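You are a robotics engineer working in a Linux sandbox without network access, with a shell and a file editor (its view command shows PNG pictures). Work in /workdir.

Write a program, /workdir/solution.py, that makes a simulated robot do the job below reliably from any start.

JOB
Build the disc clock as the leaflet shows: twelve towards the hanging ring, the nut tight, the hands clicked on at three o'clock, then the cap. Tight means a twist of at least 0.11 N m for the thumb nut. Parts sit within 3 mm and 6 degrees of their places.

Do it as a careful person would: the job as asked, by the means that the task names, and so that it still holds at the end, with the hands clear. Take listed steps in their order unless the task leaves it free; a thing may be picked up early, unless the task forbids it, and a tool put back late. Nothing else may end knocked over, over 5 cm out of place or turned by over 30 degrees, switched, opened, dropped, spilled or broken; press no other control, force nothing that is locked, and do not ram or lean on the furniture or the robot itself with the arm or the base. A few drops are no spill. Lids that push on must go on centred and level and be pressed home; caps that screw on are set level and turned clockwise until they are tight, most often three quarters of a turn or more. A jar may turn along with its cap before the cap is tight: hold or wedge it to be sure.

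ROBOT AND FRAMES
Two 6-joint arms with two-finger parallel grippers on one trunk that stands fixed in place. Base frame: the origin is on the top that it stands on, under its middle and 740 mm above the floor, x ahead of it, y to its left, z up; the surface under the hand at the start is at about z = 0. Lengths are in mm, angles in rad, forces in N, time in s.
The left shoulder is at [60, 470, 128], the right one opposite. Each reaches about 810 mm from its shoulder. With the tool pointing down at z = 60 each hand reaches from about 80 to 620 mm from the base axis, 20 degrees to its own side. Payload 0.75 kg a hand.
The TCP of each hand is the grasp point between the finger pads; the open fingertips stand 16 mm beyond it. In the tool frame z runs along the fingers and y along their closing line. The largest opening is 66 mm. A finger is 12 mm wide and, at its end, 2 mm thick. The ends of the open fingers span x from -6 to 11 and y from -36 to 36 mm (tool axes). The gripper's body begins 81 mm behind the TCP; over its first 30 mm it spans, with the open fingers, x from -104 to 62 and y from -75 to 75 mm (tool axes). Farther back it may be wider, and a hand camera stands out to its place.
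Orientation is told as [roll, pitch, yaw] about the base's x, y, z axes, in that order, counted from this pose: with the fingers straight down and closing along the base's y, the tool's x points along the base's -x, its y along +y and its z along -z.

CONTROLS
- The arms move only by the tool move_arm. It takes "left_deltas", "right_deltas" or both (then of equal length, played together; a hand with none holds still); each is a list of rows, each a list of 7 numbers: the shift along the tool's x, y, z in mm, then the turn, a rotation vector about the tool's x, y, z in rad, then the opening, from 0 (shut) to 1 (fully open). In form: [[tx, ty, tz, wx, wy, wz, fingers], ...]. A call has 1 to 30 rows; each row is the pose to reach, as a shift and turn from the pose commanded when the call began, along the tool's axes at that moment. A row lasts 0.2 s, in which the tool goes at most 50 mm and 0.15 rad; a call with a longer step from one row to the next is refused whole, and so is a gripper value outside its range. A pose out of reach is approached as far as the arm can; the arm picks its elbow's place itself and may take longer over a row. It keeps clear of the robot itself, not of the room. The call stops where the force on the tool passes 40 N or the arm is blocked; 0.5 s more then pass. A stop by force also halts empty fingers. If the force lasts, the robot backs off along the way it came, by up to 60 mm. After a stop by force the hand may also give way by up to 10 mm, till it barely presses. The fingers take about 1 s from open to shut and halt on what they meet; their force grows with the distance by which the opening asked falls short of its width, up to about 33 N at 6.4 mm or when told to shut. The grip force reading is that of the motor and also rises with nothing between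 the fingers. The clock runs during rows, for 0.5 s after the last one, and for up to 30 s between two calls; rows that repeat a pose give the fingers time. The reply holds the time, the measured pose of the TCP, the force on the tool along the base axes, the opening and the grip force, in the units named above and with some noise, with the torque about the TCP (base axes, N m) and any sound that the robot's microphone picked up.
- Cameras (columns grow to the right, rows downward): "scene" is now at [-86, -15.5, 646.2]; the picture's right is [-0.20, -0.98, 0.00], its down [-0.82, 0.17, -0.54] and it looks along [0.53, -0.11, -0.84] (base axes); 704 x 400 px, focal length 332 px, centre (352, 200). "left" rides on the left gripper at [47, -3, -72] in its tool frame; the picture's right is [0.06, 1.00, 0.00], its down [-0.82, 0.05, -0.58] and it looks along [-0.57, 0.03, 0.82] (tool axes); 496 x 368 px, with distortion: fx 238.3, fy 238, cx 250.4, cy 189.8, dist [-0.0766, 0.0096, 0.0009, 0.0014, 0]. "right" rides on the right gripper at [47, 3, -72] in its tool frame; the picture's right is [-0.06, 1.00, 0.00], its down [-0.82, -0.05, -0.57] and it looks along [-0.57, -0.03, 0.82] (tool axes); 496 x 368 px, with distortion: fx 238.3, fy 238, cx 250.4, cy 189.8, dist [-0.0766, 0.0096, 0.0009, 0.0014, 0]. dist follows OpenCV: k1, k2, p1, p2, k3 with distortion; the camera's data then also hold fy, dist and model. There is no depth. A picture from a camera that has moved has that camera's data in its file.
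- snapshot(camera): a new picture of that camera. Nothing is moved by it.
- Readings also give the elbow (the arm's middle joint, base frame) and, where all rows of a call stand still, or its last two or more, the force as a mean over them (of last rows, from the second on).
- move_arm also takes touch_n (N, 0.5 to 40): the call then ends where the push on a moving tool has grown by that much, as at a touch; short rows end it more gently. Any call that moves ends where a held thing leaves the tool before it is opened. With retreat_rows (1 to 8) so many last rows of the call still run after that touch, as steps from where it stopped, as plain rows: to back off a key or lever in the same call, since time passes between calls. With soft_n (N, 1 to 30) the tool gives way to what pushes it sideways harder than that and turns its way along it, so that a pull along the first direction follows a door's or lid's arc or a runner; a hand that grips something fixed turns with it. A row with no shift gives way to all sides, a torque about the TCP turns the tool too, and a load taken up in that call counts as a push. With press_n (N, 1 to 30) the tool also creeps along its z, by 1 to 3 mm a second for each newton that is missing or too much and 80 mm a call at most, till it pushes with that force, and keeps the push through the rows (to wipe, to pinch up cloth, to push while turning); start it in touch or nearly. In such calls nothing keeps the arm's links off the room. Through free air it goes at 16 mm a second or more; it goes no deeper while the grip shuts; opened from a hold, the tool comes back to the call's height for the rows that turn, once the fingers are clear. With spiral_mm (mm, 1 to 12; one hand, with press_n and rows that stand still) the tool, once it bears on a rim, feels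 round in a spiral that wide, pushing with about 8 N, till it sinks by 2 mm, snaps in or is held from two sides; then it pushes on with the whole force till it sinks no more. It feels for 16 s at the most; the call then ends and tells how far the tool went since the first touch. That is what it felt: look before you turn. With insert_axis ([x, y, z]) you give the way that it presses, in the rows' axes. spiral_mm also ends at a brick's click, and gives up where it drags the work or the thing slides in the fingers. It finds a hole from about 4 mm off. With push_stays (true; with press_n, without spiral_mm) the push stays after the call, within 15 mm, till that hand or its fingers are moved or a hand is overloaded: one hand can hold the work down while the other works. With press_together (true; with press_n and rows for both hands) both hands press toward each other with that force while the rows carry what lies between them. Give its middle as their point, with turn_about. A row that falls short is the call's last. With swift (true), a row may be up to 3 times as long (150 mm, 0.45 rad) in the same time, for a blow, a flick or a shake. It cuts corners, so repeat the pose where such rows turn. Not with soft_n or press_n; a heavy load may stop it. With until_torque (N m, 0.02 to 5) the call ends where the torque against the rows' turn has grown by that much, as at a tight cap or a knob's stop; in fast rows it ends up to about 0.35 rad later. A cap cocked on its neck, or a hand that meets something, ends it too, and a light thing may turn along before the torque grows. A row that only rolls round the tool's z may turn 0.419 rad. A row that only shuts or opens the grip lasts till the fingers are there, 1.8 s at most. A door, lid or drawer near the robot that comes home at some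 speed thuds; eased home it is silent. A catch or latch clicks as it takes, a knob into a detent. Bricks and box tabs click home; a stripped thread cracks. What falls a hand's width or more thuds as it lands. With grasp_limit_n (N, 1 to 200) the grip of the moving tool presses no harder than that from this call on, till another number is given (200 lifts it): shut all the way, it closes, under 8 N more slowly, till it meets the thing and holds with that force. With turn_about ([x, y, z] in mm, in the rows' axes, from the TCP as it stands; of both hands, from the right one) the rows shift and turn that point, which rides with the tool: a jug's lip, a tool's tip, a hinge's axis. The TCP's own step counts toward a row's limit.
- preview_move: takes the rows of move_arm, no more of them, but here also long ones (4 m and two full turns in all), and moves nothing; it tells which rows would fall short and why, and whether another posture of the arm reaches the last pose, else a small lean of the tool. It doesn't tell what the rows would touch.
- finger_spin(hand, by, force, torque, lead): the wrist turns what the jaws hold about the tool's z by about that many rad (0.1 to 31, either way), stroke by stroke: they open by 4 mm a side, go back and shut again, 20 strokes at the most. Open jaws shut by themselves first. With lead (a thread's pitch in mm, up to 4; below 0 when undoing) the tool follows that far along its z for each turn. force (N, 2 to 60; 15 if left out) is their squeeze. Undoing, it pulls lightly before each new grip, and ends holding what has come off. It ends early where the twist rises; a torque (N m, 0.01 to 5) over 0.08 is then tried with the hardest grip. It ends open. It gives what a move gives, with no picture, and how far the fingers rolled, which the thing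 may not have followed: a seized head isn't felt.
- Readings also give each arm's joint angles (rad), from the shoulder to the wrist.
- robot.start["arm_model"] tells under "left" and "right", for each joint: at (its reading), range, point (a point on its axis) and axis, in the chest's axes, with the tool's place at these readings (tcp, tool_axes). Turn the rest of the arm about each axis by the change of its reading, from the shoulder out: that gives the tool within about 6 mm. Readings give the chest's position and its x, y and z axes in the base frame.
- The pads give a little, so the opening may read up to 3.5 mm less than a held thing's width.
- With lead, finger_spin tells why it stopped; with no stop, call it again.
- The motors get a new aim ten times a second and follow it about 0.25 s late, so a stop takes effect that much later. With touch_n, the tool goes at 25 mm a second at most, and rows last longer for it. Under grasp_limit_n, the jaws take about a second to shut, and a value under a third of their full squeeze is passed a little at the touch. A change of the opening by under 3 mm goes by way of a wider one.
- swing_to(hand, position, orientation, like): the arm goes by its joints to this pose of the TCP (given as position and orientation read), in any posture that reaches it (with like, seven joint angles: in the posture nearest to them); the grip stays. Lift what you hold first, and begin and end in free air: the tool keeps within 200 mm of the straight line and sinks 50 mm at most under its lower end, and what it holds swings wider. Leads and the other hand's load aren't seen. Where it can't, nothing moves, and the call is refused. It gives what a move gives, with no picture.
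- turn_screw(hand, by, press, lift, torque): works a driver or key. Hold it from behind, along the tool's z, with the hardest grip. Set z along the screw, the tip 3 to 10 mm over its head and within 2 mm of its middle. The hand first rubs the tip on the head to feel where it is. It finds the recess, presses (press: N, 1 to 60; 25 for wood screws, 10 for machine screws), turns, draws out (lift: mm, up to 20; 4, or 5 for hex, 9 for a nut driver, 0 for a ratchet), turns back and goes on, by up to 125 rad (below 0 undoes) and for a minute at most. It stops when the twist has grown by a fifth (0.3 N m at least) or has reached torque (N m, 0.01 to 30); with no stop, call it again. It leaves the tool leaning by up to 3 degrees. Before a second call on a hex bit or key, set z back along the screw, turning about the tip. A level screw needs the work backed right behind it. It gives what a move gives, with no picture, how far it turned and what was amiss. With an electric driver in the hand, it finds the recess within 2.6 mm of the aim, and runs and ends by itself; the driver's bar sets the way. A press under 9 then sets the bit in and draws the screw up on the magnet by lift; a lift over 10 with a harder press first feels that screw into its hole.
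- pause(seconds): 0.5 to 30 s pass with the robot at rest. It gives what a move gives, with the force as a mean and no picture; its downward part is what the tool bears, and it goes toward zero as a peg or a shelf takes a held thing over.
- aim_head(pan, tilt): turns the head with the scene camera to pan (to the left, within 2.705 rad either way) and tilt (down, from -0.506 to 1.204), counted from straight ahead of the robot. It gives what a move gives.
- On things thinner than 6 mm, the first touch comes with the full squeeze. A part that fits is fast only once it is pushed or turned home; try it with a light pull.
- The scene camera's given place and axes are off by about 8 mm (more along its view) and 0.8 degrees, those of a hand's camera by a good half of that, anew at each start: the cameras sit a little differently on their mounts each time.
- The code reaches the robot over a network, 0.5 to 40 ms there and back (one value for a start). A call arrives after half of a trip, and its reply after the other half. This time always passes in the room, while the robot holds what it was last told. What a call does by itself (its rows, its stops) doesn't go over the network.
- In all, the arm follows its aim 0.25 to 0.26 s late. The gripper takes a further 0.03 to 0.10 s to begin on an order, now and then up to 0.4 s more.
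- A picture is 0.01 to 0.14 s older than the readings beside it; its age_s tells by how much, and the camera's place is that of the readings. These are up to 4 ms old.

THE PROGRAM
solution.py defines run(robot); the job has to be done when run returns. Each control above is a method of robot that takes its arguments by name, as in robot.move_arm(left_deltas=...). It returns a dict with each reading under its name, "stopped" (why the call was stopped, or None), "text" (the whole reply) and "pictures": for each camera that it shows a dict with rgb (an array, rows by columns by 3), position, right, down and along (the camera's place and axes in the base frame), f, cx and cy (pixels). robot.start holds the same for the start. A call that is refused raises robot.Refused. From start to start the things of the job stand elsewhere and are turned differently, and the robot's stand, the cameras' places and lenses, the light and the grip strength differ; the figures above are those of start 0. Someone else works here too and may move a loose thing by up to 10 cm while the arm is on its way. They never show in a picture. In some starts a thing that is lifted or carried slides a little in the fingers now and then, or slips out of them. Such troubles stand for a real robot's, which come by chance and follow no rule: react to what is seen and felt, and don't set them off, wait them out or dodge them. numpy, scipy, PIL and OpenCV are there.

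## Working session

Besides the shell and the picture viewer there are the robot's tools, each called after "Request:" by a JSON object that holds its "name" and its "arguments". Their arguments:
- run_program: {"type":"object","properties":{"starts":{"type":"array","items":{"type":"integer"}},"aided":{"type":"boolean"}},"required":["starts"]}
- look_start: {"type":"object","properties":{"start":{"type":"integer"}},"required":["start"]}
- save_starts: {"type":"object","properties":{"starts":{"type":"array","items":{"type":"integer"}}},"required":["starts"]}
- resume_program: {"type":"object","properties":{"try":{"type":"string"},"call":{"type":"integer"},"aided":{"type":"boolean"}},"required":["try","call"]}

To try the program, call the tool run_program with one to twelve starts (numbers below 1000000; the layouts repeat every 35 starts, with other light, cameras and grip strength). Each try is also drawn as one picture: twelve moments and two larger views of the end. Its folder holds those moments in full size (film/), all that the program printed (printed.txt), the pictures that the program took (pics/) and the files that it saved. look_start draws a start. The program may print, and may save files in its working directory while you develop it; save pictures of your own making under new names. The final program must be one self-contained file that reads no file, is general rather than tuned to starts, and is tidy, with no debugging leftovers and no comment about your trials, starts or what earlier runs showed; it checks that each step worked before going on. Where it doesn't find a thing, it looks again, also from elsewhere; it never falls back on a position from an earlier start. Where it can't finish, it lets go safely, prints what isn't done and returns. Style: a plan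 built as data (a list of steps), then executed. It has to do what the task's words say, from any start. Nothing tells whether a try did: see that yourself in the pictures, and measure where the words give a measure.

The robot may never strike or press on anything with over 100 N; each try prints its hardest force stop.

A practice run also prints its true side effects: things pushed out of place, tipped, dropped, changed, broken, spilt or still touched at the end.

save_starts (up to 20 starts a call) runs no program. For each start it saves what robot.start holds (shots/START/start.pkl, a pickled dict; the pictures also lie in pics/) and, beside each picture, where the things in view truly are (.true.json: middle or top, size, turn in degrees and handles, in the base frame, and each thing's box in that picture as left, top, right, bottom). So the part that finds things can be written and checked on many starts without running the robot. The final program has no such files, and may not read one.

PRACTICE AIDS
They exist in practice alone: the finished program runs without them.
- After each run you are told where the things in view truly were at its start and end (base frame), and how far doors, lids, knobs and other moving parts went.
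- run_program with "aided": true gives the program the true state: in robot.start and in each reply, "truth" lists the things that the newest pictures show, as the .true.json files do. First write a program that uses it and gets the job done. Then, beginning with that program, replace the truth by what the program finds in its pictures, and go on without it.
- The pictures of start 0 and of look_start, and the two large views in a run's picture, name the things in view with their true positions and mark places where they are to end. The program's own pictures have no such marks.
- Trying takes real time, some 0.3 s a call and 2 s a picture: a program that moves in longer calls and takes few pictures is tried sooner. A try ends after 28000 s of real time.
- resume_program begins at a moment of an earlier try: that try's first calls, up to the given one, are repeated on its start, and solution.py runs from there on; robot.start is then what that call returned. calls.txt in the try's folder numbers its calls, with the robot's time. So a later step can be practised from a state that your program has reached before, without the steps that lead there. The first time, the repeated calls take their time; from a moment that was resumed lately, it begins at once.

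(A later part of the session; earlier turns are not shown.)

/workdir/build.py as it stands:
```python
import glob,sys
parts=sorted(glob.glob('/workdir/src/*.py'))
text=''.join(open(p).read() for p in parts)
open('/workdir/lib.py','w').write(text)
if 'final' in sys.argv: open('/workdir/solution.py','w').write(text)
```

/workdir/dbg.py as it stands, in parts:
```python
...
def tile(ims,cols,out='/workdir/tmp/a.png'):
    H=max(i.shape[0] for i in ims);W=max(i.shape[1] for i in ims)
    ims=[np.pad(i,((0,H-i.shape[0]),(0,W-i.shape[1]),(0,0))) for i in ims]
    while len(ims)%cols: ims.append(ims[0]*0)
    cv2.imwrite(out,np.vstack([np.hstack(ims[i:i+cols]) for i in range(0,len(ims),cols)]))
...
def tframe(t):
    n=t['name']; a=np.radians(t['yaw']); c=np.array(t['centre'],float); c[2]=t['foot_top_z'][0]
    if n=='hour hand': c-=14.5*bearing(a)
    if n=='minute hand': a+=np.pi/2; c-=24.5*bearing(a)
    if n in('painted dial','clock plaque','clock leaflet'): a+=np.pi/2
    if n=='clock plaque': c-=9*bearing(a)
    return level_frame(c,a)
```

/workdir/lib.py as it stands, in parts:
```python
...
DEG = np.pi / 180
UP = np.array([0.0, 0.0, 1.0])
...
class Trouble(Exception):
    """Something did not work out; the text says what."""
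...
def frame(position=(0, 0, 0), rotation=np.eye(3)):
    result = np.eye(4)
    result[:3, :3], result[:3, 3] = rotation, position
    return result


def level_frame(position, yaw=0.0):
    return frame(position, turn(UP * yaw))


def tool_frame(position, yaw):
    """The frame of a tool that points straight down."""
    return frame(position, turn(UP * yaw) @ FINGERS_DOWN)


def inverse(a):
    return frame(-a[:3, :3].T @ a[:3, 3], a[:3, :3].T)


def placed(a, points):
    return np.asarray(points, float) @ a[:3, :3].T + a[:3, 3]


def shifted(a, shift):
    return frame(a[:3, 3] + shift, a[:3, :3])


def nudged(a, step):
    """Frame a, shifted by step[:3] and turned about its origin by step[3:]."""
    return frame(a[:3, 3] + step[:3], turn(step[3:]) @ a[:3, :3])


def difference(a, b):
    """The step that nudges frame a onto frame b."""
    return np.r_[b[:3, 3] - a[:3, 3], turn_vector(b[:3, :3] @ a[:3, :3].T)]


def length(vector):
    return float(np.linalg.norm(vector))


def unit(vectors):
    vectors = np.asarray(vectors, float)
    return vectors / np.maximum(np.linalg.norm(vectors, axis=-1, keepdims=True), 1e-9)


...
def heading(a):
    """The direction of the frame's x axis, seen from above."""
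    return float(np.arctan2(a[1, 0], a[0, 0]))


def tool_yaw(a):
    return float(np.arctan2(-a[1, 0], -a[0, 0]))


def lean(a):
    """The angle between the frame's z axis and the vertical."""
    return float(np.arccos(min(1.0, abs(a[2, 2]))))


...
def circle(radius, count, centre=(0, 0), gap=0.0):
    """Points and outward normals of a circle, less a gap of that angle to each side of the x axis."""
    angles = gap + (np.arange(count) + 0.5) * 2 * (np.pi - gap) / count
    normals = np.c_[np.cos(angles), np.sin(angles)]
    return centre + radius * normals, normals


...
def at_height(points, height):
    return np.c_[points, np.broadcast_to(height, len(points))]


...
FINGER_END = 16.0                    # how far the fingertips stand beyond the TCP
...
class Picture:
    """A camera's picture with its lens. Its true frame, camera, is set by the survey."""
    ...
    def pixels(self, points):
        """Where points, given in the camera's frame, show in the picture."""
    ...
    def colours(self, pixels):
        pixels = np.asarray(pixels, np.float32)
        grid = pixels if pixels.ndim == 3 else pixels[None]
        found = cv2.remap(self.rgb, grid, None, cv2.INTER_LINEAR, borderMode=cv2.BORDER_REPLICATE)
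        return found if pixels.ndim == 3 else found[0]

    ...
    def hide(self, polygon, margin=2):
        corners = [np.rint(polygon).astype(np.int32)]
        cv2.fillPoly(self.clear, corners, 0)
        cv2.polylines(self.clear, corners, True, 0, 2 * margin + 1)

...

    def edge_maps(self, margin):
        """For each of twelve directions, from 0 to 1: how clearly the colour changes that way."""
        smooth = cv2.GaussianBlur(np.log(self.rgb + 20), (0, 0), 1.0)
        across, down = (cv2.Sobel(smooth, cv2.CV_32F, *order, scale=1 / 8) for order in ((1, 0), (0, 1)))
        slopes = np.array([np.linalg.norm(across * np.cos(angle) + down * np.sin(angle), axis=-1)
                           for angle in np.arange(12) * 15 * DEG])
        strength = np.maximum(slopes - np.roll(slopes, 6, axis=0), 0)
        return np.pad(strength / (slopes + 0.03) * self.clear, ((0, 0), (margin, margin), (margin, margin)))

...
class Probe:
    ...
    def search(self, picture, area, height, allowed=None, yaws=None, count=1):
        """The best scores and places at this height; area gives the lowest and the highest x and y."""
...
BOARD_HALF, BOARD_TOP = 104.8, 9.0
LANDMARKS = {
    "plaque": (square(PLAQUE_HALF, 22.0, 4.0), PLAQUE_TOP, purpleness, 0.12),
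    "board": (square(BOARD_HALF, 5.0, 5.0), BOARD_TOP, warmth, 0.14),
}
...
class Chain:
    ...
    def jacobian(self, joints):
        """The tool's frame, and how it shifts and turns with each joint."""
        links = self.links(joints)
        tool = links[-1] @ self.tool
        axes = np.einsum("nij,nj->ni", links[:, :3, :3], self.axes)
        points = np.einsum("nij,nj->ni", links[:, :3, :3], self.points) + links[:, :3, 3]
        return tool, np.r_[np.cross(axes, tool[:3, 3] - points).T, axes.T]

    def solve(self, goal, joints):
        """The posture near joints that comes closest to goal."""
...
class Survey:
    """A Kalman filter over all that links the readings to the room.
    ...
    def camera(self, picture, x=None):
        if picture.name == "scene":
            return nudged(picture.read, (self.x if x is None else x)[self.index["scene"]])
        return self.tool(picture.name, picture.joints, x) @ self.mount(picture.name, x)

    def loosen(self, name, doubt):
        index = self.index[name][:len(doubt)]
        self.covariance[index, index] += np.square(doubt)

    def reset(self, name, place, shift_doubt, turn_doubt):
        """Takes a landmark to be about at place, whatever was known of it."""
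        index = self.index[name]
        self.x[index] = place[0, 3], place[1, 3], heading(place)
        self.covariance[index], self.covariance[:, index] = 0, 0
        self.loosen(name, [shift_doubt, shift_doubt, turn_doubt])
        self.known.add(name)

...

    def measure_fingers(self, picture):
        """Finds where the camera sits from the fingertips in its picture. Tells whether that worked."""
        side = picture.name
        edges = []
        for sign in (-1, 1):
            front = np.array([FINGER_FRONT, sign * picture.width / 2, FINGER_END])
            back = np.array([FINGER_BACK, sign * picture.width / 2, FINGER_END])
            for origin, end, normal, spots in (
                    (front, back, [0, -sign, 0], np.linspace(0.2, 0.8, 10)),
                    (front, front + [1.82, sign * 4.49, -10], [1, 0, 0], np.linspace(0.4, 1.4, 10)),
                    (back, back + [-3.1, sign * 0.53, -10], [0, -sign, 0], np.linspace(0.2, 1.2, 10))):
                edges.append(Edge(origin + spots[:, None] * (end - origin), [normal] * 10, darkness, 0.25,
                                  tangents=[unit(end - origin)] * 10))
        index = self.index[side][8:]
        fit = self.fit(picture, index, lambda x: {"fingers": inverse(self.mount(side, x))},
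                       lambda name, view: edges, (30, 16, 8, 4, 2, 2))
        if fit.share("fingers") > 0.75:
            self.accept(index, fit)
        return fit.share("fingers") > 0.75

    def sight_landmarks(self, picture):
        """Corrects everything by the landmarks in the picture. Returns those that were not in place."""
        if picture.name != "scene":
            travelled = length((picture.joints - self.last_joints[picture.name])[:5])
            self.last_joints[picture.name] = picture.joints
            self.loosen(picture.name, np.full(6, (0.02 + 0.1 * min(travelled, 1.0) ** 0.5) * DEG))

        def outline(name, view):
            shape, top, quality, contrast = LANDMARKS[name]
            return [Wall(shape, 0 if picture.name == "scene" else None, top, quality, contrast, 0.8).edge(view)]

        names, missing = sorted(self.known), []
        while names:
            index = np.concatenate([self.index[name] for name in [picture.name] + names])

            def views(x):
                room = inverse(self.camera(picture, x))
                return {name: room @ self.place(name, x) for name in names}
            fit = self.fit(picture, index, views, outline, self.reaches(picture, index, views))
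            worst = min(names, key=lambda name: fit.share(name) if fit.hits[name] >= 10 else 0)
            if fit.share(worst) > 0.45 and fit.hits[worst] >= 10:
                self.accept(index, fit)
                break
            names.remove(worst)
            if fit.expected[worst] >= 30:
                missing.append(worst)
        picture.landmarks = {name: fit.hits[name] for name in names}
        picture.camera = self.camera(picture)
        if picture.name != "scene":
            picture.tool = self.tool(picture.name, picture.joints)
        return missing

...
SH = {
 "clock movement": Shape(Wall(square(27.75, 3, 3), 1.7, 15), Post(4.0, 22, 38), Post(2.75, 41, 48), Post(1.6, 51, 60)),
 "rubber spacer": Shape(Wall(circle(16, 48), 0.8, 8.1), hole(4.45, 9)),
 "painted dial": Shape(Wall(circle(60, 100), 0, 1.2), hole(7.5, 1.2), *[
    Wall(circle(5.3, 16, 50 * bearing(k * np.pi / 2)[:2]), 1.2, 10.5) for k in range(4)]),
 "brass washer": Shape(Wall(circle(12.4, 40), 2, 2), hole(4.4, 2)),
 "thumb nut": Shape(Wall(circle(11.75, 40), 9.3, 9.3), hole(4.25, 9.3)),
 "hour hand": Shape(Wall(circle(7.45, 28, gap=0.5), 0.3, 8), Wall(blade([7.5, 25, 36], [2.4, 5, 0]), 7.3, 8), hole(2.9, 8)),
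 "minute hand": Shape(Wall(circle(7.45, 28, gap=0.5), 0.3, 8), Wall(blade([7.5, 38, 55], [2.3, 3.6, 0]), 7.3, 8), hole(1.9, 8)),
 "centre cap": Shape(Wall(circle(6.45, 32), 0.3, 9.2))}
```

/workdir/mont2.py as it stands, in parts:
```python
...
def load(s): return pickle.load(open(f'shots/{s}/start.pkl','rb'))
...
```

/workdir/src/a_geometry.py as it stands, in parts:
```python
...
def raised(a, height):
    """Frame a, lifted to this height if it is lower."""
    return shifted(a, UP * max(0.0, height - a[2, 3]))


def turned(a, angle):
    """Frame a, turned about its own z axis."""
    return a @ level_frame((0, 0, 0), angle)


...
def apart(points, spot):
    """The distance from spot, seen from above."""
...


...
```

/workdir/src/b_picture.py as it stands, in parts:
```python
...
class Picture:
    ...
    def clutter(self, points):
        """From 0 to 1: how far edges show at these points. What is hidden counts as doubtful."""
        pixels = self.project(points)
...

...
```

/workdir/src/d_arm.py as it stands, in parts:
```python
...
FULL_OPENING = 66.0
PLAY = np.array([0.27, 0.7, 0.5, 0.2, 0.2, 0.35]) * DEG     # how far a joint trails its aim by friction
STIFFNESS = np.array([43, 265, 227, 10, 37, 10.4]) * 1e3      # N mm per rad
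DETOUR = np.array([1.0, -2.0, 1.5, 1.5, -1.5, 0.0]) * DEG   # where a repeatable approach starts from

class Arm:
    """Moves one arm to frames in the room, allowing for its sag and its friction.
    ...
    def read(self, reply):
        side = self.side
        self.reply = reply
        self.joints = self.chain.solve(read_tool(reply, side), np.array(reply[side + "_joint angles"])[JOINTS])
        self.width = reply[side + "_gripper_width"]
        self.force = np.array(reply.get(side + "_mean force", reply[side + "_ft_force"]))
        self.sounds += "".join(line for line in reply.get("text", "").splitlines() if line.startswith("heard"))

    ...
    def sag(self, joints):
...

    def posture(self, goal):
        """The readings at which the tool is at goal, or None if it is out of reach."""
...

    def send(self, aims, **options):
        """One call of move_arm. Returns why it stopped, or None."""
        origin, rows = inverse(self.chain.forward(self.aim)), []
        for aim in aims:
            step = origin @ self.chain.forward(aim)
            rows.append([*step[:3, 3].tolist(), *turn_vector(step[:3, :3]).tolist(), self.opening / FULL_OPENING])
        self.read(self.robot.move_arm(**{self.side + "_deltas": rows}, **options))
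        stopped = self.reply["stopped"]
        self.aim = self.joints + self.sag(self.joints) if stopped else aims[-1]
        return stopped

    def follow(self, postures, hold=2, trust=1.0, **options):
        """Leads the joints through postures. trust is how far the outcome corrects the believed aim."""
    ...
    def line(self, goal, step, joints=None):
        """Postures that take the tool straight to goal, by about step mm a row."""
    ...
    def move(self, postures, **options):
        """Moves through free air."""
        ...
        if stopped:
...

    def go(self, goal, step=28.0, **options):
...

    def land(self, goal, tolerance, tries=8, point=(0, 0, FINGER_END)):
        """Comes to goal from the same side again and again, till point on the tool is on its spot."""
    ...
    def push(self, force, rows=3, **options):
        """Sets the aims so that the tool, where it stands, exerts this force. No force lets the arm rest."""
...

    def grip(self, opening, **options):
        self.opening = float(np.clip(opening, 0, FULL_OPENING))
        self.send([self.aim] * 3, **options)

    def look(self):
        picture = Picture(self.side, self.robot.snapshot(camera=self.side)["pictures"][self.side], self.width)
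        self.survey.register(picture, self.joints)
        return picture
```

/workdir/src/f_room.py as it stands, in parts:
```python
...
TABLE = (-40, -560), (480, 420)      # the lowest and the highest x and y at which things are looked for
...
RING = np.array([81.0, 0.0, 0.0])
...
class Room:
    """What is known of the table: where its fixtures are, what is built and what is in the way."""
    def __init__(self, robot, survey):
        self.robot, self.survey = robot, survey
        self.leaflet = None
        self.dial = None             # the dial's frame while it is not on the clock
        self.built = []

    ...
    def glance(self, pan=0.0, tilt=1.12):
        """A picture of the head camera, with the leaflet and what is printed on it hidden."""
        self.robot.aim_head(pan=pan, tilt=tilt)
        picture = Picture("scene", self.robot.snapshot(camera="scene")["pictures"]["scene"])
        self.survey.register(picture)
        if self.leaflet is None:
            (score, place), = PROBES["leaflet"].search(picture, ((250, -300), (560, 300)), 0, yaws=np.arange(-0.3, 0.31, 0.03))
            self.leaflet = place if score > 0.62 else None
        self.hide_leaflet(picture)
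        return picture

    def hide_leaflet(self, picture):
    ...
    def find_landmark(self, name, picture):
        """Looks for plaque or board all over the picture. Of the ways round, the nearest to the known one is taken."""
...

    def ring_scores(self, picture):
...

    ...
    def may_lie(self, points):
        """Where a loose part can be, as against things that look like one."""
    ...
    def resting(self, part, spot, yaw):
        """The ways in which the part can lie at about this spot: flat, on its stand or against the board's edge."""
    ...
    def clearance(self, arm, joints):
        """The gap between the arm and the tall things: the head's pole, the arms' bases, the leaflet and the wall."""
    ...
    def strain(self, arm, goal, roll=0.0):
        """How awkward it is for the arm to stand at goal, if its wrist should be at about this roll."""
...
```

```bash
cd /workdir
python3 - <<'E'
p='/workdir/src/d_arm.py'; s=open(p).read()
s=s.replace("DETOUR = np.array([1.0, -2.0, 1.5, 1.5, -1.5, 0.0]) * DEG ","DETOUR = np.array([1.0, -1.5, -1.5, 1.5, 1.5, 0.0]) * DEG ")
s=s.replace('''    def grip(self, opening''','''    def wiggle(self, error, size):
        """Scans to and fro with waist and wrist, round where the tool would be without error. The push stays."""
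        levers = self.chain.jacobian(self.joints)[1][:2, [0, 4]]
        middle = self.joints[[0, 4]] - np.linalg.solve(levers, error[:2])
        swing = size / np.linalg.norm(levers, axis=0) + PLAY[[0, 4]]
        aims = np.tile(self.aim, (30, 1))
        aims[:, [0, 4]] = middle + swing * np.sin(np.outer(np.minimum(np.arange(1, 31) / 27, 1), [9, 2]) * np.pi)
        return self.send(list(aims))

    def roll(self, angle, step=0.4, **options):
        """Turns the wrist alone, clockwise as seen from above. Returns why it stopped, or None."""
        count = int(abs(angle) / step) + 1
        rows = [[0, 0, 0, 0, 0, float(angle * min(k + 1, count) / count), self.opening / FULL_OPENING] for k in range(count + 2)]
        self.read(self.robot.move_arm(**{self.side + "_deltas": rows}, **options))
        stopped = self.reply["stopped"]
        self.aim = self.aim - np.r_[np.zeros(5), angle * np.sign(self.chain.axes[5, 2])]
        if stopped:
            self.aim = self.joints + self.sag(self.joints)
        return stopped

    def grip(self, opening''')
s=s.replace('''        self.width = reply''','''        self.twist = -reply[side + "_ft_torque"][2]
        self.width = reply''')
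open(p,'w').write(s)
p='/workdir/src/c_survey.py'; s=open(p).read()
s=s.replace('''        names, missing = sorted(self.known), []
''','''        names, doubted, missing = sorted(self.known), [], []
''')
s=s.replace('''            names.remove(worst)
            if fit.expected[worst] >= 30:
                missing.append(worst)
''','''            if fit.expected[worst] >= 40 and worst not in doubted:
                doubted.append(worst)
                self.loosen(worst, [6, 6, 4 * DEG])
            else:
                names.remove(worst)
                missing += [worst] * (worst in doubted)
''')
open(p,'w').write(s)
p='/workdir/src/f_room.py'; s=open(p).read()
s=s.replace('''        self.robot.aim_head(pan=pan, tilt=tilt)
''','''        if self.head != (pan, tilt):
            self.robot.aim_head(pan=pan, tilt=tilt)
            self.survey.loosen("scene", np.repeat([3.0, 0.3 * DEG], 3))
            self.head = pan, tilt
''').replace('''        self.leaflet = None
        self.dial = None             # the dial's frame while it is not on the clock
''','''        self.head = self.leaflet = None
''')
open(p,'w').write(s)
E
cat > src/g_builder.py <<'E'


# ---------------------------------------------------------------- the work

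CARRY = 114.0                        # the height of the TCP at which hand and load pass over everything
PARK = {"left": tool_frame((280, 380, 220), 0), "right": tool_frame((280, -330, 220), 0)}
OPEN_SPACE = {"left": (230, 230, CARRY), "right": (230, -210, CARRY)}
HEAD_POSES = [(0.0, 1.12), (-0.45, 1.0), (0.45, 1.0), (0.0, 0.85)]
EASY_REACH = 548.0                   # from the right shoulder to the plaque's middle
NUT_STROKE = 2.35                    # the wrist rolls from minus this to plus this


class Builder:
    """Finds, fetches and mounts the parts."""

    def __init__(self, robot):
        self.survey = Survey(robot.start)
        self.room = Room(robot, self.survey)
        self.arms = {side: Arm(robot, self.survey, side) for side in PARK}
        self.ring_votes = np.zeros(4)

    # ------------------------------------------------------------ getting about

    def travel(self, arm, goal):
        """Up, across and down to goal, by the first way that has room enough."""
        start, end, room = arm.tool, arm.posture(goal), self.room
        if end is None:
            raise Trouble(f"the {arm.side} hand cannot reach {goal[:3, 3].round()}")
        towards = unit((goal - start)[:3, 3] * [1, 1, 0])
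        spot = OPEN_SPACE[arm.side]
        detour = [arm.frame_at(spot, joints[5]) for joints in (arm.joints, end)]
        wanted = min(15, room.clearance(arm, arm.joints) - 2, room.clearance(arm, end) - 2)
        best = -np.inf, None
        for slant, between in ((0, []), (0, detour), (60, []), (60, detour)):
            rise = [raised(start, min(CARRY, start[2, 3] + 16)), raised(shifted(start, slant * towards), CARRY)]
            postures = [arm.joints]
            try:
                for corner in rise * int(start[2, 3] < CARRY - 4) + between + [raised(goal, CARRY), goal]:
                    if length(difference(self.survey.tool(arm.side, postures[-1]), corner) * np.repeat([1, 50], 3)) > 1:
                        postures += arm.line(corner, 26.0 if corner is not goal else 16.0, postures[-1])
                        postures.append(postures[-1])
            except Trouble:
                continue
            best = max(best, (min(room.clearance(arm, joints) for joints in postures), postures), key=lambda way: way[0])
            if best[0] >= wanted:
                break
        if best[1] is None:
            raise Trouble(f"there is no way for the {arm.side} hand to {goal[:3, 3].round()}")
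        arm.move(best[1], hold=3)

    def viewpoint(self, arm, spot, height, roll=0.0, back=0.0):
        """A comfortable frame for the tool, from which its camera sees spot."""
        frames = [arm.frame_at(spot * [1, 1, 0] + height * UP, each) @ frame((distance, 0, 0))
                  for each in np.arange(-2.5, 2.6, 0.25) for distance in (back, back + 25, back - 25, back - 50)]
        return min(frames, key=lambda each: self.room.strain(arm, each, roll) + abs(apart(each[:3, 3], spot) - abs(back)) / 12)

    def park(self, arm):
        self.travel(arm, PARK[arm.side])

    # ------------------------------------------------------------ looking

    def look(self, arm, hidden=None):
        """A picture of the hand's camera, placed by the landmarks. hidden is the outline of a load in the tool's frame."""
        picture = arm.look()
        clear = picture.clear.copy()
        if hidden is not None:
            picture.hide(picture.pixels(placed(inverse(self.survey.mount(arm.side)), hidden)))
        if self.survey.sight_landmarks(picture):
            self.glance()
            self.survey.sight_landmarks(picture)
        picture.clear = clear
        return picture

    def glance(self, pose=HEAD_POSES[0]):
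        """A picture of the head camera. Plaque and board are found anew if they are not where they were."""
        picture = self.room.glance(*pose)
        lost = (set(LANDMARKS) - self.survey.known).union(self.survey.sight_landmarks(picture))
        if [name for name in sorted(lost) if self.room.find_landmark(name, picture)]:
            self.survey.sight_landmarks(picture)
        return picture

    def take_bearings(self):
        for arm in self.arms.values():
            arm.opening = FULL_OPENING
            self.park(arm)
        for pose in HEAD_POSES:
            self.glance(pose)
            if self.survey.known == set(LANDMARKS) and self.room.leaflet is not None:
                break
        if self.survey.known != set(LANDMARKS):
            raise Trouble("the plaque or the parts board is not to be seen")

    def calibrate(self, side, views):
        """Shows the landmarks to a hand's camera. Each view names one, a height and a roll of the wrist."""
        arm, fingers_seen, sightings = self.arms[side], False, 0
        arm.opening = FULL_OPENING
        for name, height, roll in views:
            self.travel(arm, self.viewpoint(arm, self.survey.place(name)[:3, 3], height, roll, back=35))
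            if not fingers_seen:
                fingers_seen = self.survey.measure_fingers(Picture(side, arm.snapshot(), arm.width))
            picture = self.look(arm)
            sightings += name in picture.landmarks
            if "plaque" in picture.landmarks:
                self.ring_votes = np.maximum(self.ring_votes, self.room.ring_scores(picture))
        if not fingers_seen or sightings < len(views) - 1:
            raise Trouble(f"the {side} hand's camera could not be matched with the table")

    def draw_plaque_near(self):
        """Pulls the plaque by its pocket towards the right arm, if that could hardly reach it."""
        arm, plaque = self.arms["left"], self.room.plaque
        way = (self.arms["right"].chain.shoulder - plaque[:3, 3]) * [1, 1, 0]
        if length(way) > EASY_REACH + 8:
            shift = unit(way) * min(length(way) - EASY_REACH, 44)
            yaw = np.arctan2(way[1], way[0])
            start = min((tool_frame(plaque[:3, 3] + UP * (15.5 + FINGER_END), yaw + side) @ frame((-PAD_MIDDLE, 0, 0))
                         for side in (-np.pi / 2, np.pi / 2)), key=lambda each: self.room.strain(arm, each))
            arm.opening = 20
            self.travel(arm, shifted(start, 15 * UP))
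            arm.go(start, 5)
            arm.go(shifted(start, shift + unit(way) * 15), 5)
            arm.go(shifted(start, shift + unit(way) * 8), 5)
            arm.opening = FULL_OPENING / 2
            self.survey.reset("plaque", shifted(plaque, shift), 8, 8 * DEG)
            self.travel(arm, self.viewpoint(arm, self.room.plaque[:3, 3], 130, back=35))
            arm.grip(FULL_OPENING)
            self.look(arm)
            if apart(self.room.plaque[:3, 3], self.arms["right"].chain.shoulder) > EASY_REACH + 25:
                raise Trouble("the plaque is too far from the right arm")
        self.park(arm)

    def find_ring(self):
        """Turns the plaque's frame so that its x axis points to the hanging ring."""
        arm = self.arms["right"]
        for k in range(5):
            second, first = np.sort(self.ring_votes)[-2:]
            if first > max(0.5, second + 0.25):
                self.survey.x[self.survey.index["plaque"][2]] += self.ring_votes.argmax() * np.pi / 2
                return
            if k < 4:
                self.travel(arm, self.viewpoint(arm, placed(turned(self.room.plaque, k * np.pi / 2), RING), CARRY, back=20))
                self.ring_votes[k] = self.room.ring_scores(self.look(arm))[k]
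        raise Trouble("the hanging ring is not to be seen")

    # ------------------------------------------------------------ finding parts

    def overviews(self, arm):
        """Pictures of the table, from more and more places."""
        yield self.glance()
        board, plaque = self.survey.place("board")[:3, 3], self.room.plaque[:3, 3]
        spots = {"right": [board, plaque, board + [0, -130, 0], board + [-120, 0, 0], board + [130, -80, 0]],
                 "left": [plaque + [0, 150, 0], plaque]}[arm.side]
        for number, spot in enumerate(spots):
            self.travel(arm, self.viewpoint(arm, spot, 150, back=20))
            picture = self.look(arm)
            self.room.hide_leaflet(picture)
            yield picture
            if number == 1:
                self.park(arm)
                yield from (self.glance(pose) for pose in HEAD_POSES[:2])

    def find(self, arm, part):
        """Returns the part's frame and the close picture that shows it."""
        def allowed(points):
            return (self.room.may_lie(points) | (part is DIAL)) & (apart(points, arm.chain.shoulder) < 590)

        arm.opening, refuted = FULL_OPENING, []
        for overview in self.overviews(arm):
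            for score, rough in part.probe.search(overview, TABLE, part.rest or BOARD_TOP / 2, allowed, count=3):
                if score > 0.5 and sum(apart(spot, rough[:3, 3]) < 12 for spot in refuted) < 2:
                    height = max(100, self.room.ground(rough[:3, 3]) + 90) + 15 * (part.radius > 30)
                    self.travel(arm, self.viewpoint(arm, rough[:3, 3], height))
                    picture = self.look(arm)
                    place = self.locate(part, picture, rough, allowed)
                    if place is not None:
                        return place, picture
                    refuted.append(rough[:3, 3])
        raise Trouble(f"the {part.name} is not to be found")

    def locate(self, part, picture, rough, allowed=None):
        """The part's frame in a close picture, if it lies near rough. With allowed, it is first sought by its colours."""
        spot, yaw, spread = rough[:3, 3], heading(rough), 3
        if allowed:
            (score, near), = part.probe.search(picture, (spot[:2] - 30, spot[:2] + 30), spot[2], allowed)
            spot, yaw, spread = near[:3, 3] if score > 0.4 else spot, heading(near), 12
        guesses = [way for change in (np.arange(-spread, spread + 1, 3) if part.period else [0])
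                   for way in self.room.resting(part, spot, yaw + change * DEG)]
        fit = part.shape.fit(picture, picture.camera, guesses, (14, 14), [2, 2, 1.2, 0.04, 0.04, 0.05], tries=3)
        return fit.frame if fit.quality > 0.55 and part.probe.score(picture, fit.frame) > 0.3 else None

    # ------------------------------------------------------------ taking parts

    def grasp(self, part, place, grip):
        """The tool's frame for this grip. A round part that leans is taken from straight above."""
        if lean(place) < (15 if part.period else 0) * DEG:
            level = lean(place) < 3.5 * DEG
            tool = (level_frame(place[:3, 3], heading(place)) if level else place) @ grip
        else:
            middle = placed(place, UP * part.height / 2)
            tool = level_frame(middle - UP * part.height / 2, heading(place)) @ grip
        tips = placed(tool, [[x, y * part.width / 2, FINGER_END] for x in (-3, 10) for y in (-1.4, -1, 1, 1.4)])
        return shifted(tool, UP * max(0, (self.room.ground(tips) + 0.6 - tips[:, 2]).max()) * (not part.period))

    def choose_grip(self, arm, part, place, picture):
        """The grip that has room at the fingertips and suits the arm both here and at the clock."""
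        def cost(grip):
            tool = self.grasp(part, place, grip)
            total = self.room.strain(arm, tool) + self.room.strain(arm, shifted(tool, 25 * UP))
            if part.period > np.pi:
                total += self.room.strain(arm, self.room.seat(part) @ grip) + self.room.strain(arm, raised(self.room.seat(part) @ grip, CARRY))
                total += 8 * abs(np.sin(tool_yaw(grip))) * (part is not DIAL)
            if not part.period:
                if lean(place) > 10 * DEG:
                    total += 300 * (place[:3, 2] @ tool[:3, 1] / np.sin(lean(place))) ** 2
                total += 150 * picture.clutter(placed(tool, [
                    [x, side * (part.width / 2 + y), FINGER_END - 2] for x in range(-5, 13, 2) for y in range(4, 15, 2) for side in (-1, 1)]))
            return total
        costs = [cost(grip) for grip in part.grips]
        if min(costs) == np.inf:
            raise Trouble(f"the {part.name} is out of reach")
        return part.grips[np.argmin(costs)]

    def pick_up(self, arm, part):
        """Finds the part, takes it and lifts it a little. Returns its frame in the tool's."""
        for _ in range(4):
            rough, picture = self.find(arm, part)
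            grip = self.choose_grip(arm, part, rough, picture)
            arm.opening = min(part.width + 15, FULL_OPENING)
            self.travel(arm, self.grasp(part, rough, grip) @ frame((0, 0, -part.height - 12)))
            picture = self.look(arm)
            place = self.locate(part, picture, rough)
            if place is not None:
                break
        else:
            raise Trouble(f"the {part.name} does not show where it was seen")
        if not part.period:
            place = turned(place, heading(rough) - heading(place))
        tool = self.grasp(part, place, grip)
        arm.land(tool @ frame((0, 0, -part.height - 4)), 1.0, tries=3)
        arm.go(tool, 4, trust=0)
        held = inverse(arm.tool) @ place
        held[1, 3] = (inverse(tool) @ place)[1, 3]
        arm.grip(0)
        self.survey.loosen("board", [1, 1, 0.5 * DEG])
        if abs(arm.width + 1 - part.width) > 3.5:
            raise Trouble(f"the fingers did not get hold of the {part.name}")
        arm.go(tool @ frame((0, 0, -14)), 4, trust=0)
        return self.check_hold(arm, part, held, arm.look())

    def check_hold(self, arm, part, held, picture):
        """Where the part sits in the fingers now, by the picture."""
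        if arm.width < part.width - 5:
            raise Trouble(f"the {part.name} slipped out of the fingers")
        mount, shape = self.survey.mount(arm.side), part.shape
        turns = np.arange(-9, 10, 3) * DEG if part.period > np.pi else [0]
        fit = shape.fit(picture, mount, [turned(held, angle) for angle in turns], (3, 8), [2, 0.8, 0.6, 0.015, 0.03, 0.05])
        if fit.quality < 0.85:
            guesses = [nudged(fit.frame, np.array([0, 0, sunk, 0, pitch * DEG, 0])) for sunk in (-2, 1, 4, 7) for pitch in range(-30, 31, 6)]
            slid = shape.fit(picture, mount, guesses, (3, 22), [2, 0.8, 3, 0.015, 0.1, 0.05], tries=3)
            fit = slid if slid.quality > fit.quality + 0.12 else fit
        if fit.quality < 0.4:
            raise Trouble(f"the {part.name} does not show in the fingers")
        return fit.frame

    def lay_down(self, arm, part, held):
        """Puts the part on a free, flat spot near by, so that it can be taken better."""
        picture, here, best = self.look(arm), arm.tool, (np.inf, None)
        ring = at_height(np.vstack([circle(radius, 16)[0] for radius in np.linspace(3, part.radius + 12, 6)]), 0)
        for shift in np.vstack([at_height(circle(distance, 12)[0], 0) for distance in (30, 55, 80, 120)]):
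            spot = placed(here @ held, np.zeros(3)) * [1, 1, 0] + shift
            ground = self.room.ground(spot + ring)
            lowest = placed(here @ held, at_height(circle(part.radius, 12)[0], 0))[:, 2].min()
            tips = placed(here, [0, 0, FINGER_END])[2]
            tool = shifted(here, shift + UP * (ground[0] + 1 - min(lowest, tips)))
            if np.ptp(ground) == 0 and ground[0] <= BOARD_TOP and self.room.may_lie(spot + ring).all():
                cost = 200 * picture.clutter(spot + ring + ground[0] * UP) + self.room.strain(arm, tool) + length(shift) / 20
                best = min(best, (cost, tool), key=lambda each: each[0])
        if best[1] is None:
            raise Trouble(f"there is no free spot for the {part.name}")
        self.travel(arm, shifted(best[1], 10 * UP))
        arm.go(best[1], 3, trust=0)
        self.let_go(arm, part)

    def let_go(self, arm, part):
        arm.grip(min(part.width + 10, FULL_OPENING))
        arm.go(shifted(arm.tool, 18 * UP), 5, trust=0)

    # ------------------------------------------------------------ mounting parts

    def put_on(self, arm, part, held):
        """Carries the held part to the clock and lowers it into its place. Returns whether it got there."""
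        def goal(height):
            return shifted(turned(self.room.seat(part), spin), UP * (height - part.seat)) @ inverse(held)

        roll = -NUT_STROKE if part is NUT else 0
        spins = np.arange(0, 2 * np.pi - 0.01, part.period or 15 * DEG)
        spin = min(spins, key=lambda each: sum(self.room.strain(arm, raised(turned(self.room.seat(part), each) @ inverse(held), z), roll) for z in (0, CARRY)))
        self.travel(arm, raised(goal(part.entry + 12), CARRY - 14))
        for attempt in range(3):
            picture = self.look(arm, placed(held, at_height(circle(part.radius + 2, 24)[0], 0)))
            held = self.check_hold(arm, part, held, picture)
            if lean(held) > (12 if part.period else 7) * DEG:
                self.lay_down(arm, part, held)
                return False
            if "plaque" in picture.landmarks and apart(arm.tool[:3, 3], goal(0)[:3, 3]) < 8:
                break
            self.travel(arm, raised(goal(part.entry + 12), CARRY - 14))
        else:
            raise Trouble("the plaque does not show under the hand")
        arm.go(goal(part.entry + 10), 8)
        arm.land(goal(part.entry + 4), 0.45, point=held[:3, 3])
        arm.sounds = ""
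        done = self.lower(arm, part, held, goal)
        self.survey.loosen("plaque", [2, 2, 2 * DEG])
        if not done:
            raise Trouble(f"the {part.name} does not go on")
        return True

    def lower(self, arm, part, held, goal):
        """Goes down by short steps and wiggles where the part is held up. Returns whether it is home."""
        def height():
            return (arm.tool @ held)[2, 3]

        floor = part.seat + max(0, FINGER_END - held[2, 3]) + 7 * (part is NUT)
        wiggles = [1.0, 1.6, 1.6, 2.4, 2.4]
        while wiggles:
            before = height()
            if "snap" in arm.sounds and before < floor + 2.5 or before < floor + 1.5 and not part.click:
                return True
            arm.follow(arm.line(goal(max(before - 3, floor - part.click)), 1.6), trust=0)
            if height() > before - 1.0:
                if part.click and height() < floor + 3:
                    for force in np.linspace(0.5, 1, 3) * part.click:
                        if "snap" not in arm.sounds:
                            arm.push(-force * UP)
                if "snap" not in arm.sounds:
                    arm.wiggle((arm.tool @ held - goal(0) @ held)[:3, 3], wiggles.pop(0))
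        return False

    def inspect(self, arm, part):
        """Looks at the clock from above. Returns the part's frame, counted from its seat, if it shows about there."""
        arm.opening = FULL_OPENING
        self.travel(arm, self.viewpoint(arm, self.room.plaque[:3, 3], CARRY, roll=arm.joints[5], back=15))
        picture, seat = self.look(arm), self.room.seat(part)
        guesses = [turned(seat, angle * DEG) for angle in (range(-18, 19, 3) if part.period else [0])]
        fit = part.shape.fit(picture, picture.camera, guesses, (7, 7), [2, 2, 1, *[0.05 if part is DIAL else 0.02] * 2, 0.05])
        return inverse(seat) @ fit.frame if fit.quality > 0.45 and "plaque" in picture.landmarks else None

    def mount(self, part):
        """Fetches the part, puts it on the clock and checks that it is there."""
        arm = self.arms[part.hand]
        for _ in range(3):
            held = self.pick_up(arm, part)
            if lean(held) > (12 if part.period else 7) * DEG:
                self.lay_down(arm, part, held)
            elif self.put_on(arm, part, held):
                break
        else:
            raise Trouble(f"the {part.name} does not sit straight in the fingers")
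        if part is NUT:
            self.run_nut_down(arm)
        arm.push([0, 0, 0])
        self.let_go(arm, part)
        off = self.inspect(arm, part)
        if off is None or length(off[:3, 3]) > 4.5 or abs(heading(off)) > 5 * DEG:
            raise Trouble(f"the {part.name} is not in its place")
        self.room.built.append(part)

    def seat_dial(self):
        """Pushes the dial by its rim till its hole drops over the spacer's collar. On the collar it lies aslant."""
        arm = self.arms[DIAL.hand]
        for _ in range(5):
            off = self.inspect(arm, DIAL)
            if off is None:
                raise Trouble("the dial does not show on the clock")
            if lean(off) < 1.3 * DEG and length(off[:2, 3]) < 1.3:
                self.park(arm)
                return
            dial = self.room.seat(DIAL) @ off
            way = unit((self.room.plaque - dial)[:3, 3] * [1, 1, 0] - 40 * dial[:3, 2] * [1, 1, 0])
            rim = (dial[:3, 3] - DIAL_RADIUS * way) * [1, 1, 0] + (31 + FINGER_END) * UP
            yaw = np.arctan2(way[1], way[0])
            faces = [(shifted(tool_frame(rim, yaw + angle * DEG) @ frame((-along, 0, 0)), -depth * way), penalty)
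                     for angle, along, depth, penalty in ((180, 0, 9.2, 0), (0, 0, 2.8, 2), (90, 3.5, 4, 4), (-90, 3.5, 4, 4))]
            touch = min(faces, key=lambda face: self.room.strain(arm, face[0]) + face[1])[0]
            arm.opening = 0
            self.travel(arm, shifted(touch, -7 * way))
            arm.go(shifted(touch, (length(off[:2, 3]) + 1.2) * way), 1.5, trust=0)
            arm.go(shifted(touch, -7 * way), 4, trust=0)
            self.survey.loosen("plaque", [2, 2, 1 * DEG])
        raise Trouble("the dial does not drop over the spacer's collar")

    def regrip_nut(self, arm, roll, along, tips):
        """Opens, rolls the wrist back and takes the nut again."""
        arm.push([0, 0, 0])
        arm.grip(NUT.width + 11)
        arm.roll(roll - arm.joints[5])
        self.survey.loosen("plaque", [1.5, 1.5, 2 * DEG])
        self.look(arm)
        arm.go(arm.frame_at(self.room.plaque[:3, 3] + UP * (tips + FINGER_END), roll) @ frame((-along, 0, 0)), 2, trust=0)
        arm.grip(0)
        if abs(arm.width + 1 - NUT.width) > 2:
            raise Trouble("the fingers did not get hold of the nut")

    def run_nut_down(self, arm):
        """Turns the nut stroke by stroke, pressing so that the plaque stays put, till it meets the washer."""
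        for stroke in range(14):
            if stroke:
                self.regrip_nut(arm, -NUT_STROKE, 1.0, 44.0)
            arm.push(-4 * UP)
            if arm.roll(NUT_STROKE - arm.joints[5], 0.25, until_torque=0.1) and stroke >= 5:
                return
        raise Trouble("the nut does not run down")

    def tighten_nut(self):
        arm = self.arms[NUT.hand]
        arm.opening = NUT.width + 11
        goal = arm.frame_at(self.room.plaque[:3, 3] + UP * (43 + FINGER_END), -0.5) @ frame((-3.5, 0, 0))
        self.travel(arm, shifted(goal, 16 * UP))
        self.look(arm)
        goal = arm.frame_at(self.room.plaque[:3, 3] + UP * (43 + FINGER_END), -0.5) @ frame((-3.5, 0, 0))
        arm.land(shifted(goal, 10 * UP), 0.7, tries=4)
        arm.go(goal, 3, trust=0)
        arm.grip(0)
        arm.push(-5 * UP)
        for _ in range(14):
            arm.roll(0.05)
        arm.roll(-0.02)
        arm.push([0, 0, 0])
        self.let_go(arm, NUT)
        self.inspect(arm, DIAL)

    def clear_hands(self):
        for arm in self.arms.values():
            self.park(arm)

    def back_off(self):
        """After trouble: lets go of what is held, low over the table, and lifts the hands."""
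        for arm in self.arms.values():
            arm.push([0, 0, 0])
            if arm.opening == 0 and arm.width > 3:
                arm.grip(min(arm.width + 10, FULL_OPENING))
            if arm.tool[2, 3] < CARRY - 20:
                arm.follow(arm.line(shifted(arm.tool, 20 * UP), 5), trust=0)
E
cat > src/h_plan.py <<'E'


# ---------------------------------------------------------------- the plan

PLAN = [
    ("find the plaque and the parts board", Builder.take_bearings, ()),
    ("calibrate the left arm", Builder.calibrate, ("left", [("plaque", 170, 0), ("plaque", 120, 1.5), ("plaque", 120, -1.5)])),
    ("bring the plaque within reach", Builder.draw_plaque_near, ()),
    ("calibrate the right arm", Builder.calibrate, ("right", [("board", 190, 0), ("board", 130, 1.5), ("plaque", 120, 1.2), ("plaque", 120, -1.2)])),
    ("find the hanging ring", Builder.find_ring, ()),
    ("press the movement into the plaque", Builder.mount, (MOVEMENT,)),
    ("put the spacer on", Builder.mount, (SPACER,)),
    ("make room for the left arm", Builder.clear_hands, ()),
    ("lay the dial on, twelve towards the ring", Builder.mount, (DIAL,)),
    ("centre the dial on the spacer", Builder.seat_dial, ()),
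    ("put the washer on", Builder.mount, (WASHER,)),
    ("screw the nut down", Builder.mount, (NUT,)),
    ("tighten the nut", Builder.tighten_nut, ()),
    ("click the hour hand on at three", Builder.mount, (HOUR_HAND,)),
    ("click the minute hand on at twelve", Builder.mount, (MINUTE_HAND,)),
    ("press the cap on", Builder.mount, (CAP,)),
    ("take the hands clear", Builder.clear_hands, ()),
]


def run(robot):
    builder = Builder(robot)
    for number, (name, action, arguments) in enumerate(PLAN):
        try:
            action(builder, *arguments)
        except (Trouble, robot.Refused) as trouble:
            builder.back_off()
            print(f"Gave up: {trouble}.")
            print("Not done: " + "; ".join(name for name, *_ in PLAN[number:]) + ".")
            return
    print("The clock is built.")
E
python3 - <<'E'
p='/workdir/src/d_arm.py'; s=open(p).read()
s=s.replace('''    def look(self):
        picture = Picture(self.side, self.robot.snapshot(camera=self.side)["pictures"][self.side], self.width)
''','''    def snapshot(self):
        return self.robot.snapshot(camera=self.side)["pictures"][self.side]

    def look(self):
        picture = Picture(self.side, self.snapshot(), self.width)
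''')
s=s.replace('''    def send(self, aims''','''    def frame_at(self, position, roll):
        """The tool pointing down at position, with the wrist at about this roll."""
        away = np.subtract(position, self.chain.shoulder)
        return tool_frame(position, np.arctan2(away[1], away[0]) - roll * np.sign(self.chain.axes[0, 2]))

    def send(self, aims''')
open(p,'w').write(s)
E
cat > devrun.py <<'E'
"""dev wrapper: logs calls, pictures and fits; saves the state before each step"""
import pickle,time,traceback,functools,copy,numpy as np,cv2
import lib
from lib import *
from dbg import tframe,truthplace
np.set_printoptions(precision=1,suppress=True,linewidth=200)
NAMES={'movement':'clock movement','spacer':'rubber spacer','dial':'painted dial','washer':'brass washer','nut':'thumb nut','hour hand':'hour hand','minute hand':'minute hand','cap':'centre cap'}
PARTS={p.name:p for p in (MOVEMENT,SPACER,DIAL,WASHER,NUT,HOUR_HAND,MINUTE_HAND,CAP)}
G=dict(depth=0,pics=[],spy=None,log=None)
def log(*a): G['log'].write(f"{G['spy'].n:4d} "+' '*G['depth']+' '.join(str(x) for x in a)+'\n'); G['log'].flush()
def fr(f): return 'None' if f is None else f"{f[:3,3]} y{heading(f)/DEG:.1f} t{lean(f)/DEG:.1f}"
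def tr(n):
    t=G['spy'].T.get(NAMES.get(n,n)); return '' if t is None else f"<{tframe(t)[:3,3]} y{heading(tframe(t))/DEG:.0f} t{t['tilt']}>"
class Spy:
    def __init__(s,robot):
        s.r=robot; s.start=robot.start; s.Refused=robot.Refused; s.T={}; s.calls=[]; s.n=0; s.note(robot.start)
    def note(s,r):
        for t in r.get('truth',[]): s.T[t['name']]=t
    def __getattr__(s,k):
        f=getattr(s.r,k)
        def g(**a):
            r=f(**a); s.n+=1
            if k=='snapshot': s.note(r)
            s.calls.append((s.n,k,a,{q:v for q,v in r.items() if q not in('pictures','truth')}))
            for l in r['text'].split('\n'):
                if l.startswith(('heard','stopped')) or 'short' in l: log('!!',l[:150])
            return r
        return g
def wrap(cls,name,fmt=None,enter=None):
    f=getattr(cls,name)
    @functools.wraps(f)
    def g(self,*a,**k):
        if enter: log(name,'>',enter(self,*a,**k))
        G['depth']+=1
        try: r=f(self,*a,**k)
        finally: G['depth']-=1
        if fmt: log(name,fmt(self,r,*a,**k))
        return r
    setattr(cls,name,g)
def e6(arm,goal): d=difference(goal,arm.tool); return f"{d[:3]} {d[3:]/DEG}"
def keep(p):
    if not any(p is q for q in G['pics'][-3:]): p.n=G['spy'].n; p.fits=[]; p.truth=dict(G['spy'].T); G['pics'].append(p)
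def reg(s,r,p,*a): keep(p)
_r=Survey.register
def _reg(s,p,*a): _r(s,p,*a); keep(p); p.mount=None if p.name=='scene' else s.mount(p.name)
Survey.register=_reg
def _sl(s,r,p): p.plaque=s.place('plaque'); p.board=s.place('board'); return f"#{p.n} {p.name} {p.landmarks} {'MISSING '+str(r) if r else ''} pl {fr(p.plaque)} {tr('clock plaque')}"
wrap(Survey,'sight_landmarks',_sl)
wrap(Survey,'measure_fingers',lambda s,r,p:f"{r} {s.x[s.index[p.name]][8:11]}")
def _fit(s,r,p,eye,g,*a,**k):
    if hasattr(p,'fits'): p.fits.append((np.vstack([e.found for _,e in r.edges]),r.frame,r.quality))
    return f"#{getattr(p,'n',0)} {fr(r.frame)} q{r.quality:.2f} s{r.surprise:.0f}"
wrap(Shape,'fit',_fit)
wrap(Probe,'search',lambda s,r,p,*a,**k:f"#{p.n} "+' '.join(f"{a:.2f}{f[:2,3].round()}" for a,f in r))
wrap(Builder,'travel',lambda s,r,arm,g:f"{arm.side} {g[:3,3]} J5 {arm.joints[5]:.2f} err {e6(arm,g)} clr {s.room.clearance(arm,arm.joints):.0f} w{arm.width}")
wrap(Builder,'locate',lambda s,r,part,p,*a:f"{part.name} {fr(r)} {tr(part.name)}"+('' if r is None else f" probe {part.probe.score(p,r):.2f}"))
wrap(Builder,'check_hold',lambda s,r,arm,part,h,p:f"{fr(r)} was {fr(h)} w{arm.width} truth-in-tool {placed(inverse(arm.tool),tframe(G['spy'].T[NAMES[part.name]])[:3,3]) if NAMES[part.name] in G['spy'].T else ''}")
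wrap(Builder,'inspect',lambda s,r,arm,part:f"{part.name} {fr(r)} {tr(part.name)} {tr('clock plaque')}")
for n in ('pick_up','put_on','lay_down','lower'): wrap(Builder,n,None,lambda s,arm,part,*a:part.name)
def st(arm): t=arm.tool; return f"tip {placed(t,[0,0,16])} F{arm.force} T{arm.twist:.2f} J5 {arm.joints[5]:.3f} lag {(arm.aim[5]-arm.joints[5])/DEG:.2f} w{arm.width}"
wrap(Arm,'land',lambda s,r,*a,**k:f"{r}")
wrap(Arm,'go',lambda s,r,g,*a,**k:f"err {e6(s,g)} F{s.force}")
for n in ('push','wiggle','roll','grip'): wrap(Arm,n,lambda s,r,a,*b,**k:f"{np.round(a,2)} {b if b else ''} {st(s)}")
_f=Arm.follow
def _follow(s,p,*a,**k):
    r=_f(s,p,*a,**k)
    import sys
    if sys._getframe(1).f_code.co_name=='lower': log('step',e6(s,s.survey.tool(s.side,p[-1])),st(s))
    return r
Arm.follow=_follow
def save_state(b,k):
    arms={s:{q:v for q,v in a.__dict__.items() if q not in('robot','survey','chain')} for s,a in b.arms.items()}
    room={q:v for q,v in b.room.__dict__.items() if q not in('robot','survey','built')}
    rest={q:v for q,v in b.__dict__.items() if q not in('survey','room','arms')}
    pickle.dump(dict(S=b.survey,arms=arms,room=room,built=[p.name for p in b.room.built],rest=rest,n=G['spy'].n,T=G['spy'].T),open(f'step{k}.pkl','wb'))
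def load_state(spy,path):
    d=pickle.load(open(path,'rb')); b=Builder.__new__(Builder); b.survey=d['S']; b.__dict__.update(d['rest'])
    b.room=Room(spy,b.survey); b.room.__dict__.update(d['room']); b.room.built=[PARTS[n] for n in d['built']]; b.arms={}
    for s,v in d['arms'].items():
        a=Arm.__new__(Arm); a.__dict__.update(v); a.robot,a.survey,a.chain=spy,b.survey,b.survey.chains[s]; b.arms[s]=a
    spy.n=d['n']; spy.T.update(d['T']); return b
def dump():
    out=[]
    for p in G['pics']:
        q=copy.copy(p); q.__dict__.pop('edge_maps',None); q.rgb=p.rgb.astype('u1'); out.append(q)
    pickle.dump((out,G['spy'].calls),open('log.pkl','wb'))
def main(robot,first=0,last=99,state=None,extra=None):
    spy=G['spy']=Spy(robot); G['log']=open('log.txt','w'); t0=time.time()
    b=Builder(spy) if state is None else load_state(spy,f'/workdir/runs/{state}/step{first}.pkl')
    marks=[]
    try:
        for k,(name,action,args) in enumerate(lib.PLAN):
            if first<=k<=last:
                save_state(b,k); log('=====',k,name); marks.append(f'{k}@{spy.n}')
                lib.perform(b,action,args) if hasattr(lib,'perform') else action(b,*args)
        save_state(b,last+1); marks.append(f'end@{spy.n}')
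        if extra: extra(b)
        print('OK',' '.join(marks))
    except Exception as e:
        log(traceback.format_exc()); print('FAIL',repr(e),' '.join(marks),spy.n)
    finally: dump(); print('real',round(time.time()-t0),'cpu',round(time.process_time()))
E
cat > solution.py <<'E'
import sys; sys.path.insert(0,'/workdir')
import devrun
def run(robot): devrun.main(robot,last=6)
E
python3 build.py && python3 -c "import devrun" && python3 - <<'E'
# dry check of planning code with a fake robot
import sys; sys.path.insert(0,'/workdir')
from dbg import *
st=pickle.load(open('shots/8/start.pkl','rb'))
print([k for k in st]); print(st.get('text','')[:100])
E
```

```text
['stopped', 'text', 'clock', 'left_position', 'left_orientation', 'left_ft_force', 'left_ft_torque', 'left_gripper_width', 'left_grasp_force', 'left_joint angles', 'left_elbow', 'right_position', 'right_orientation', 'right_ft_force', 'right_ft_torque', 'right_gripper_width', 'right_grasp_force', 'right_joint angles', 'right_elbow', 'chest position', 'chest axes', 'head pan, tilt', 'pictures', 'arm_model']
clock: 0.0
left_position: [331.7, 120.2, 214.4]
left_orientation: [0.017, 0.014, -0.005]
left_ft_for
```

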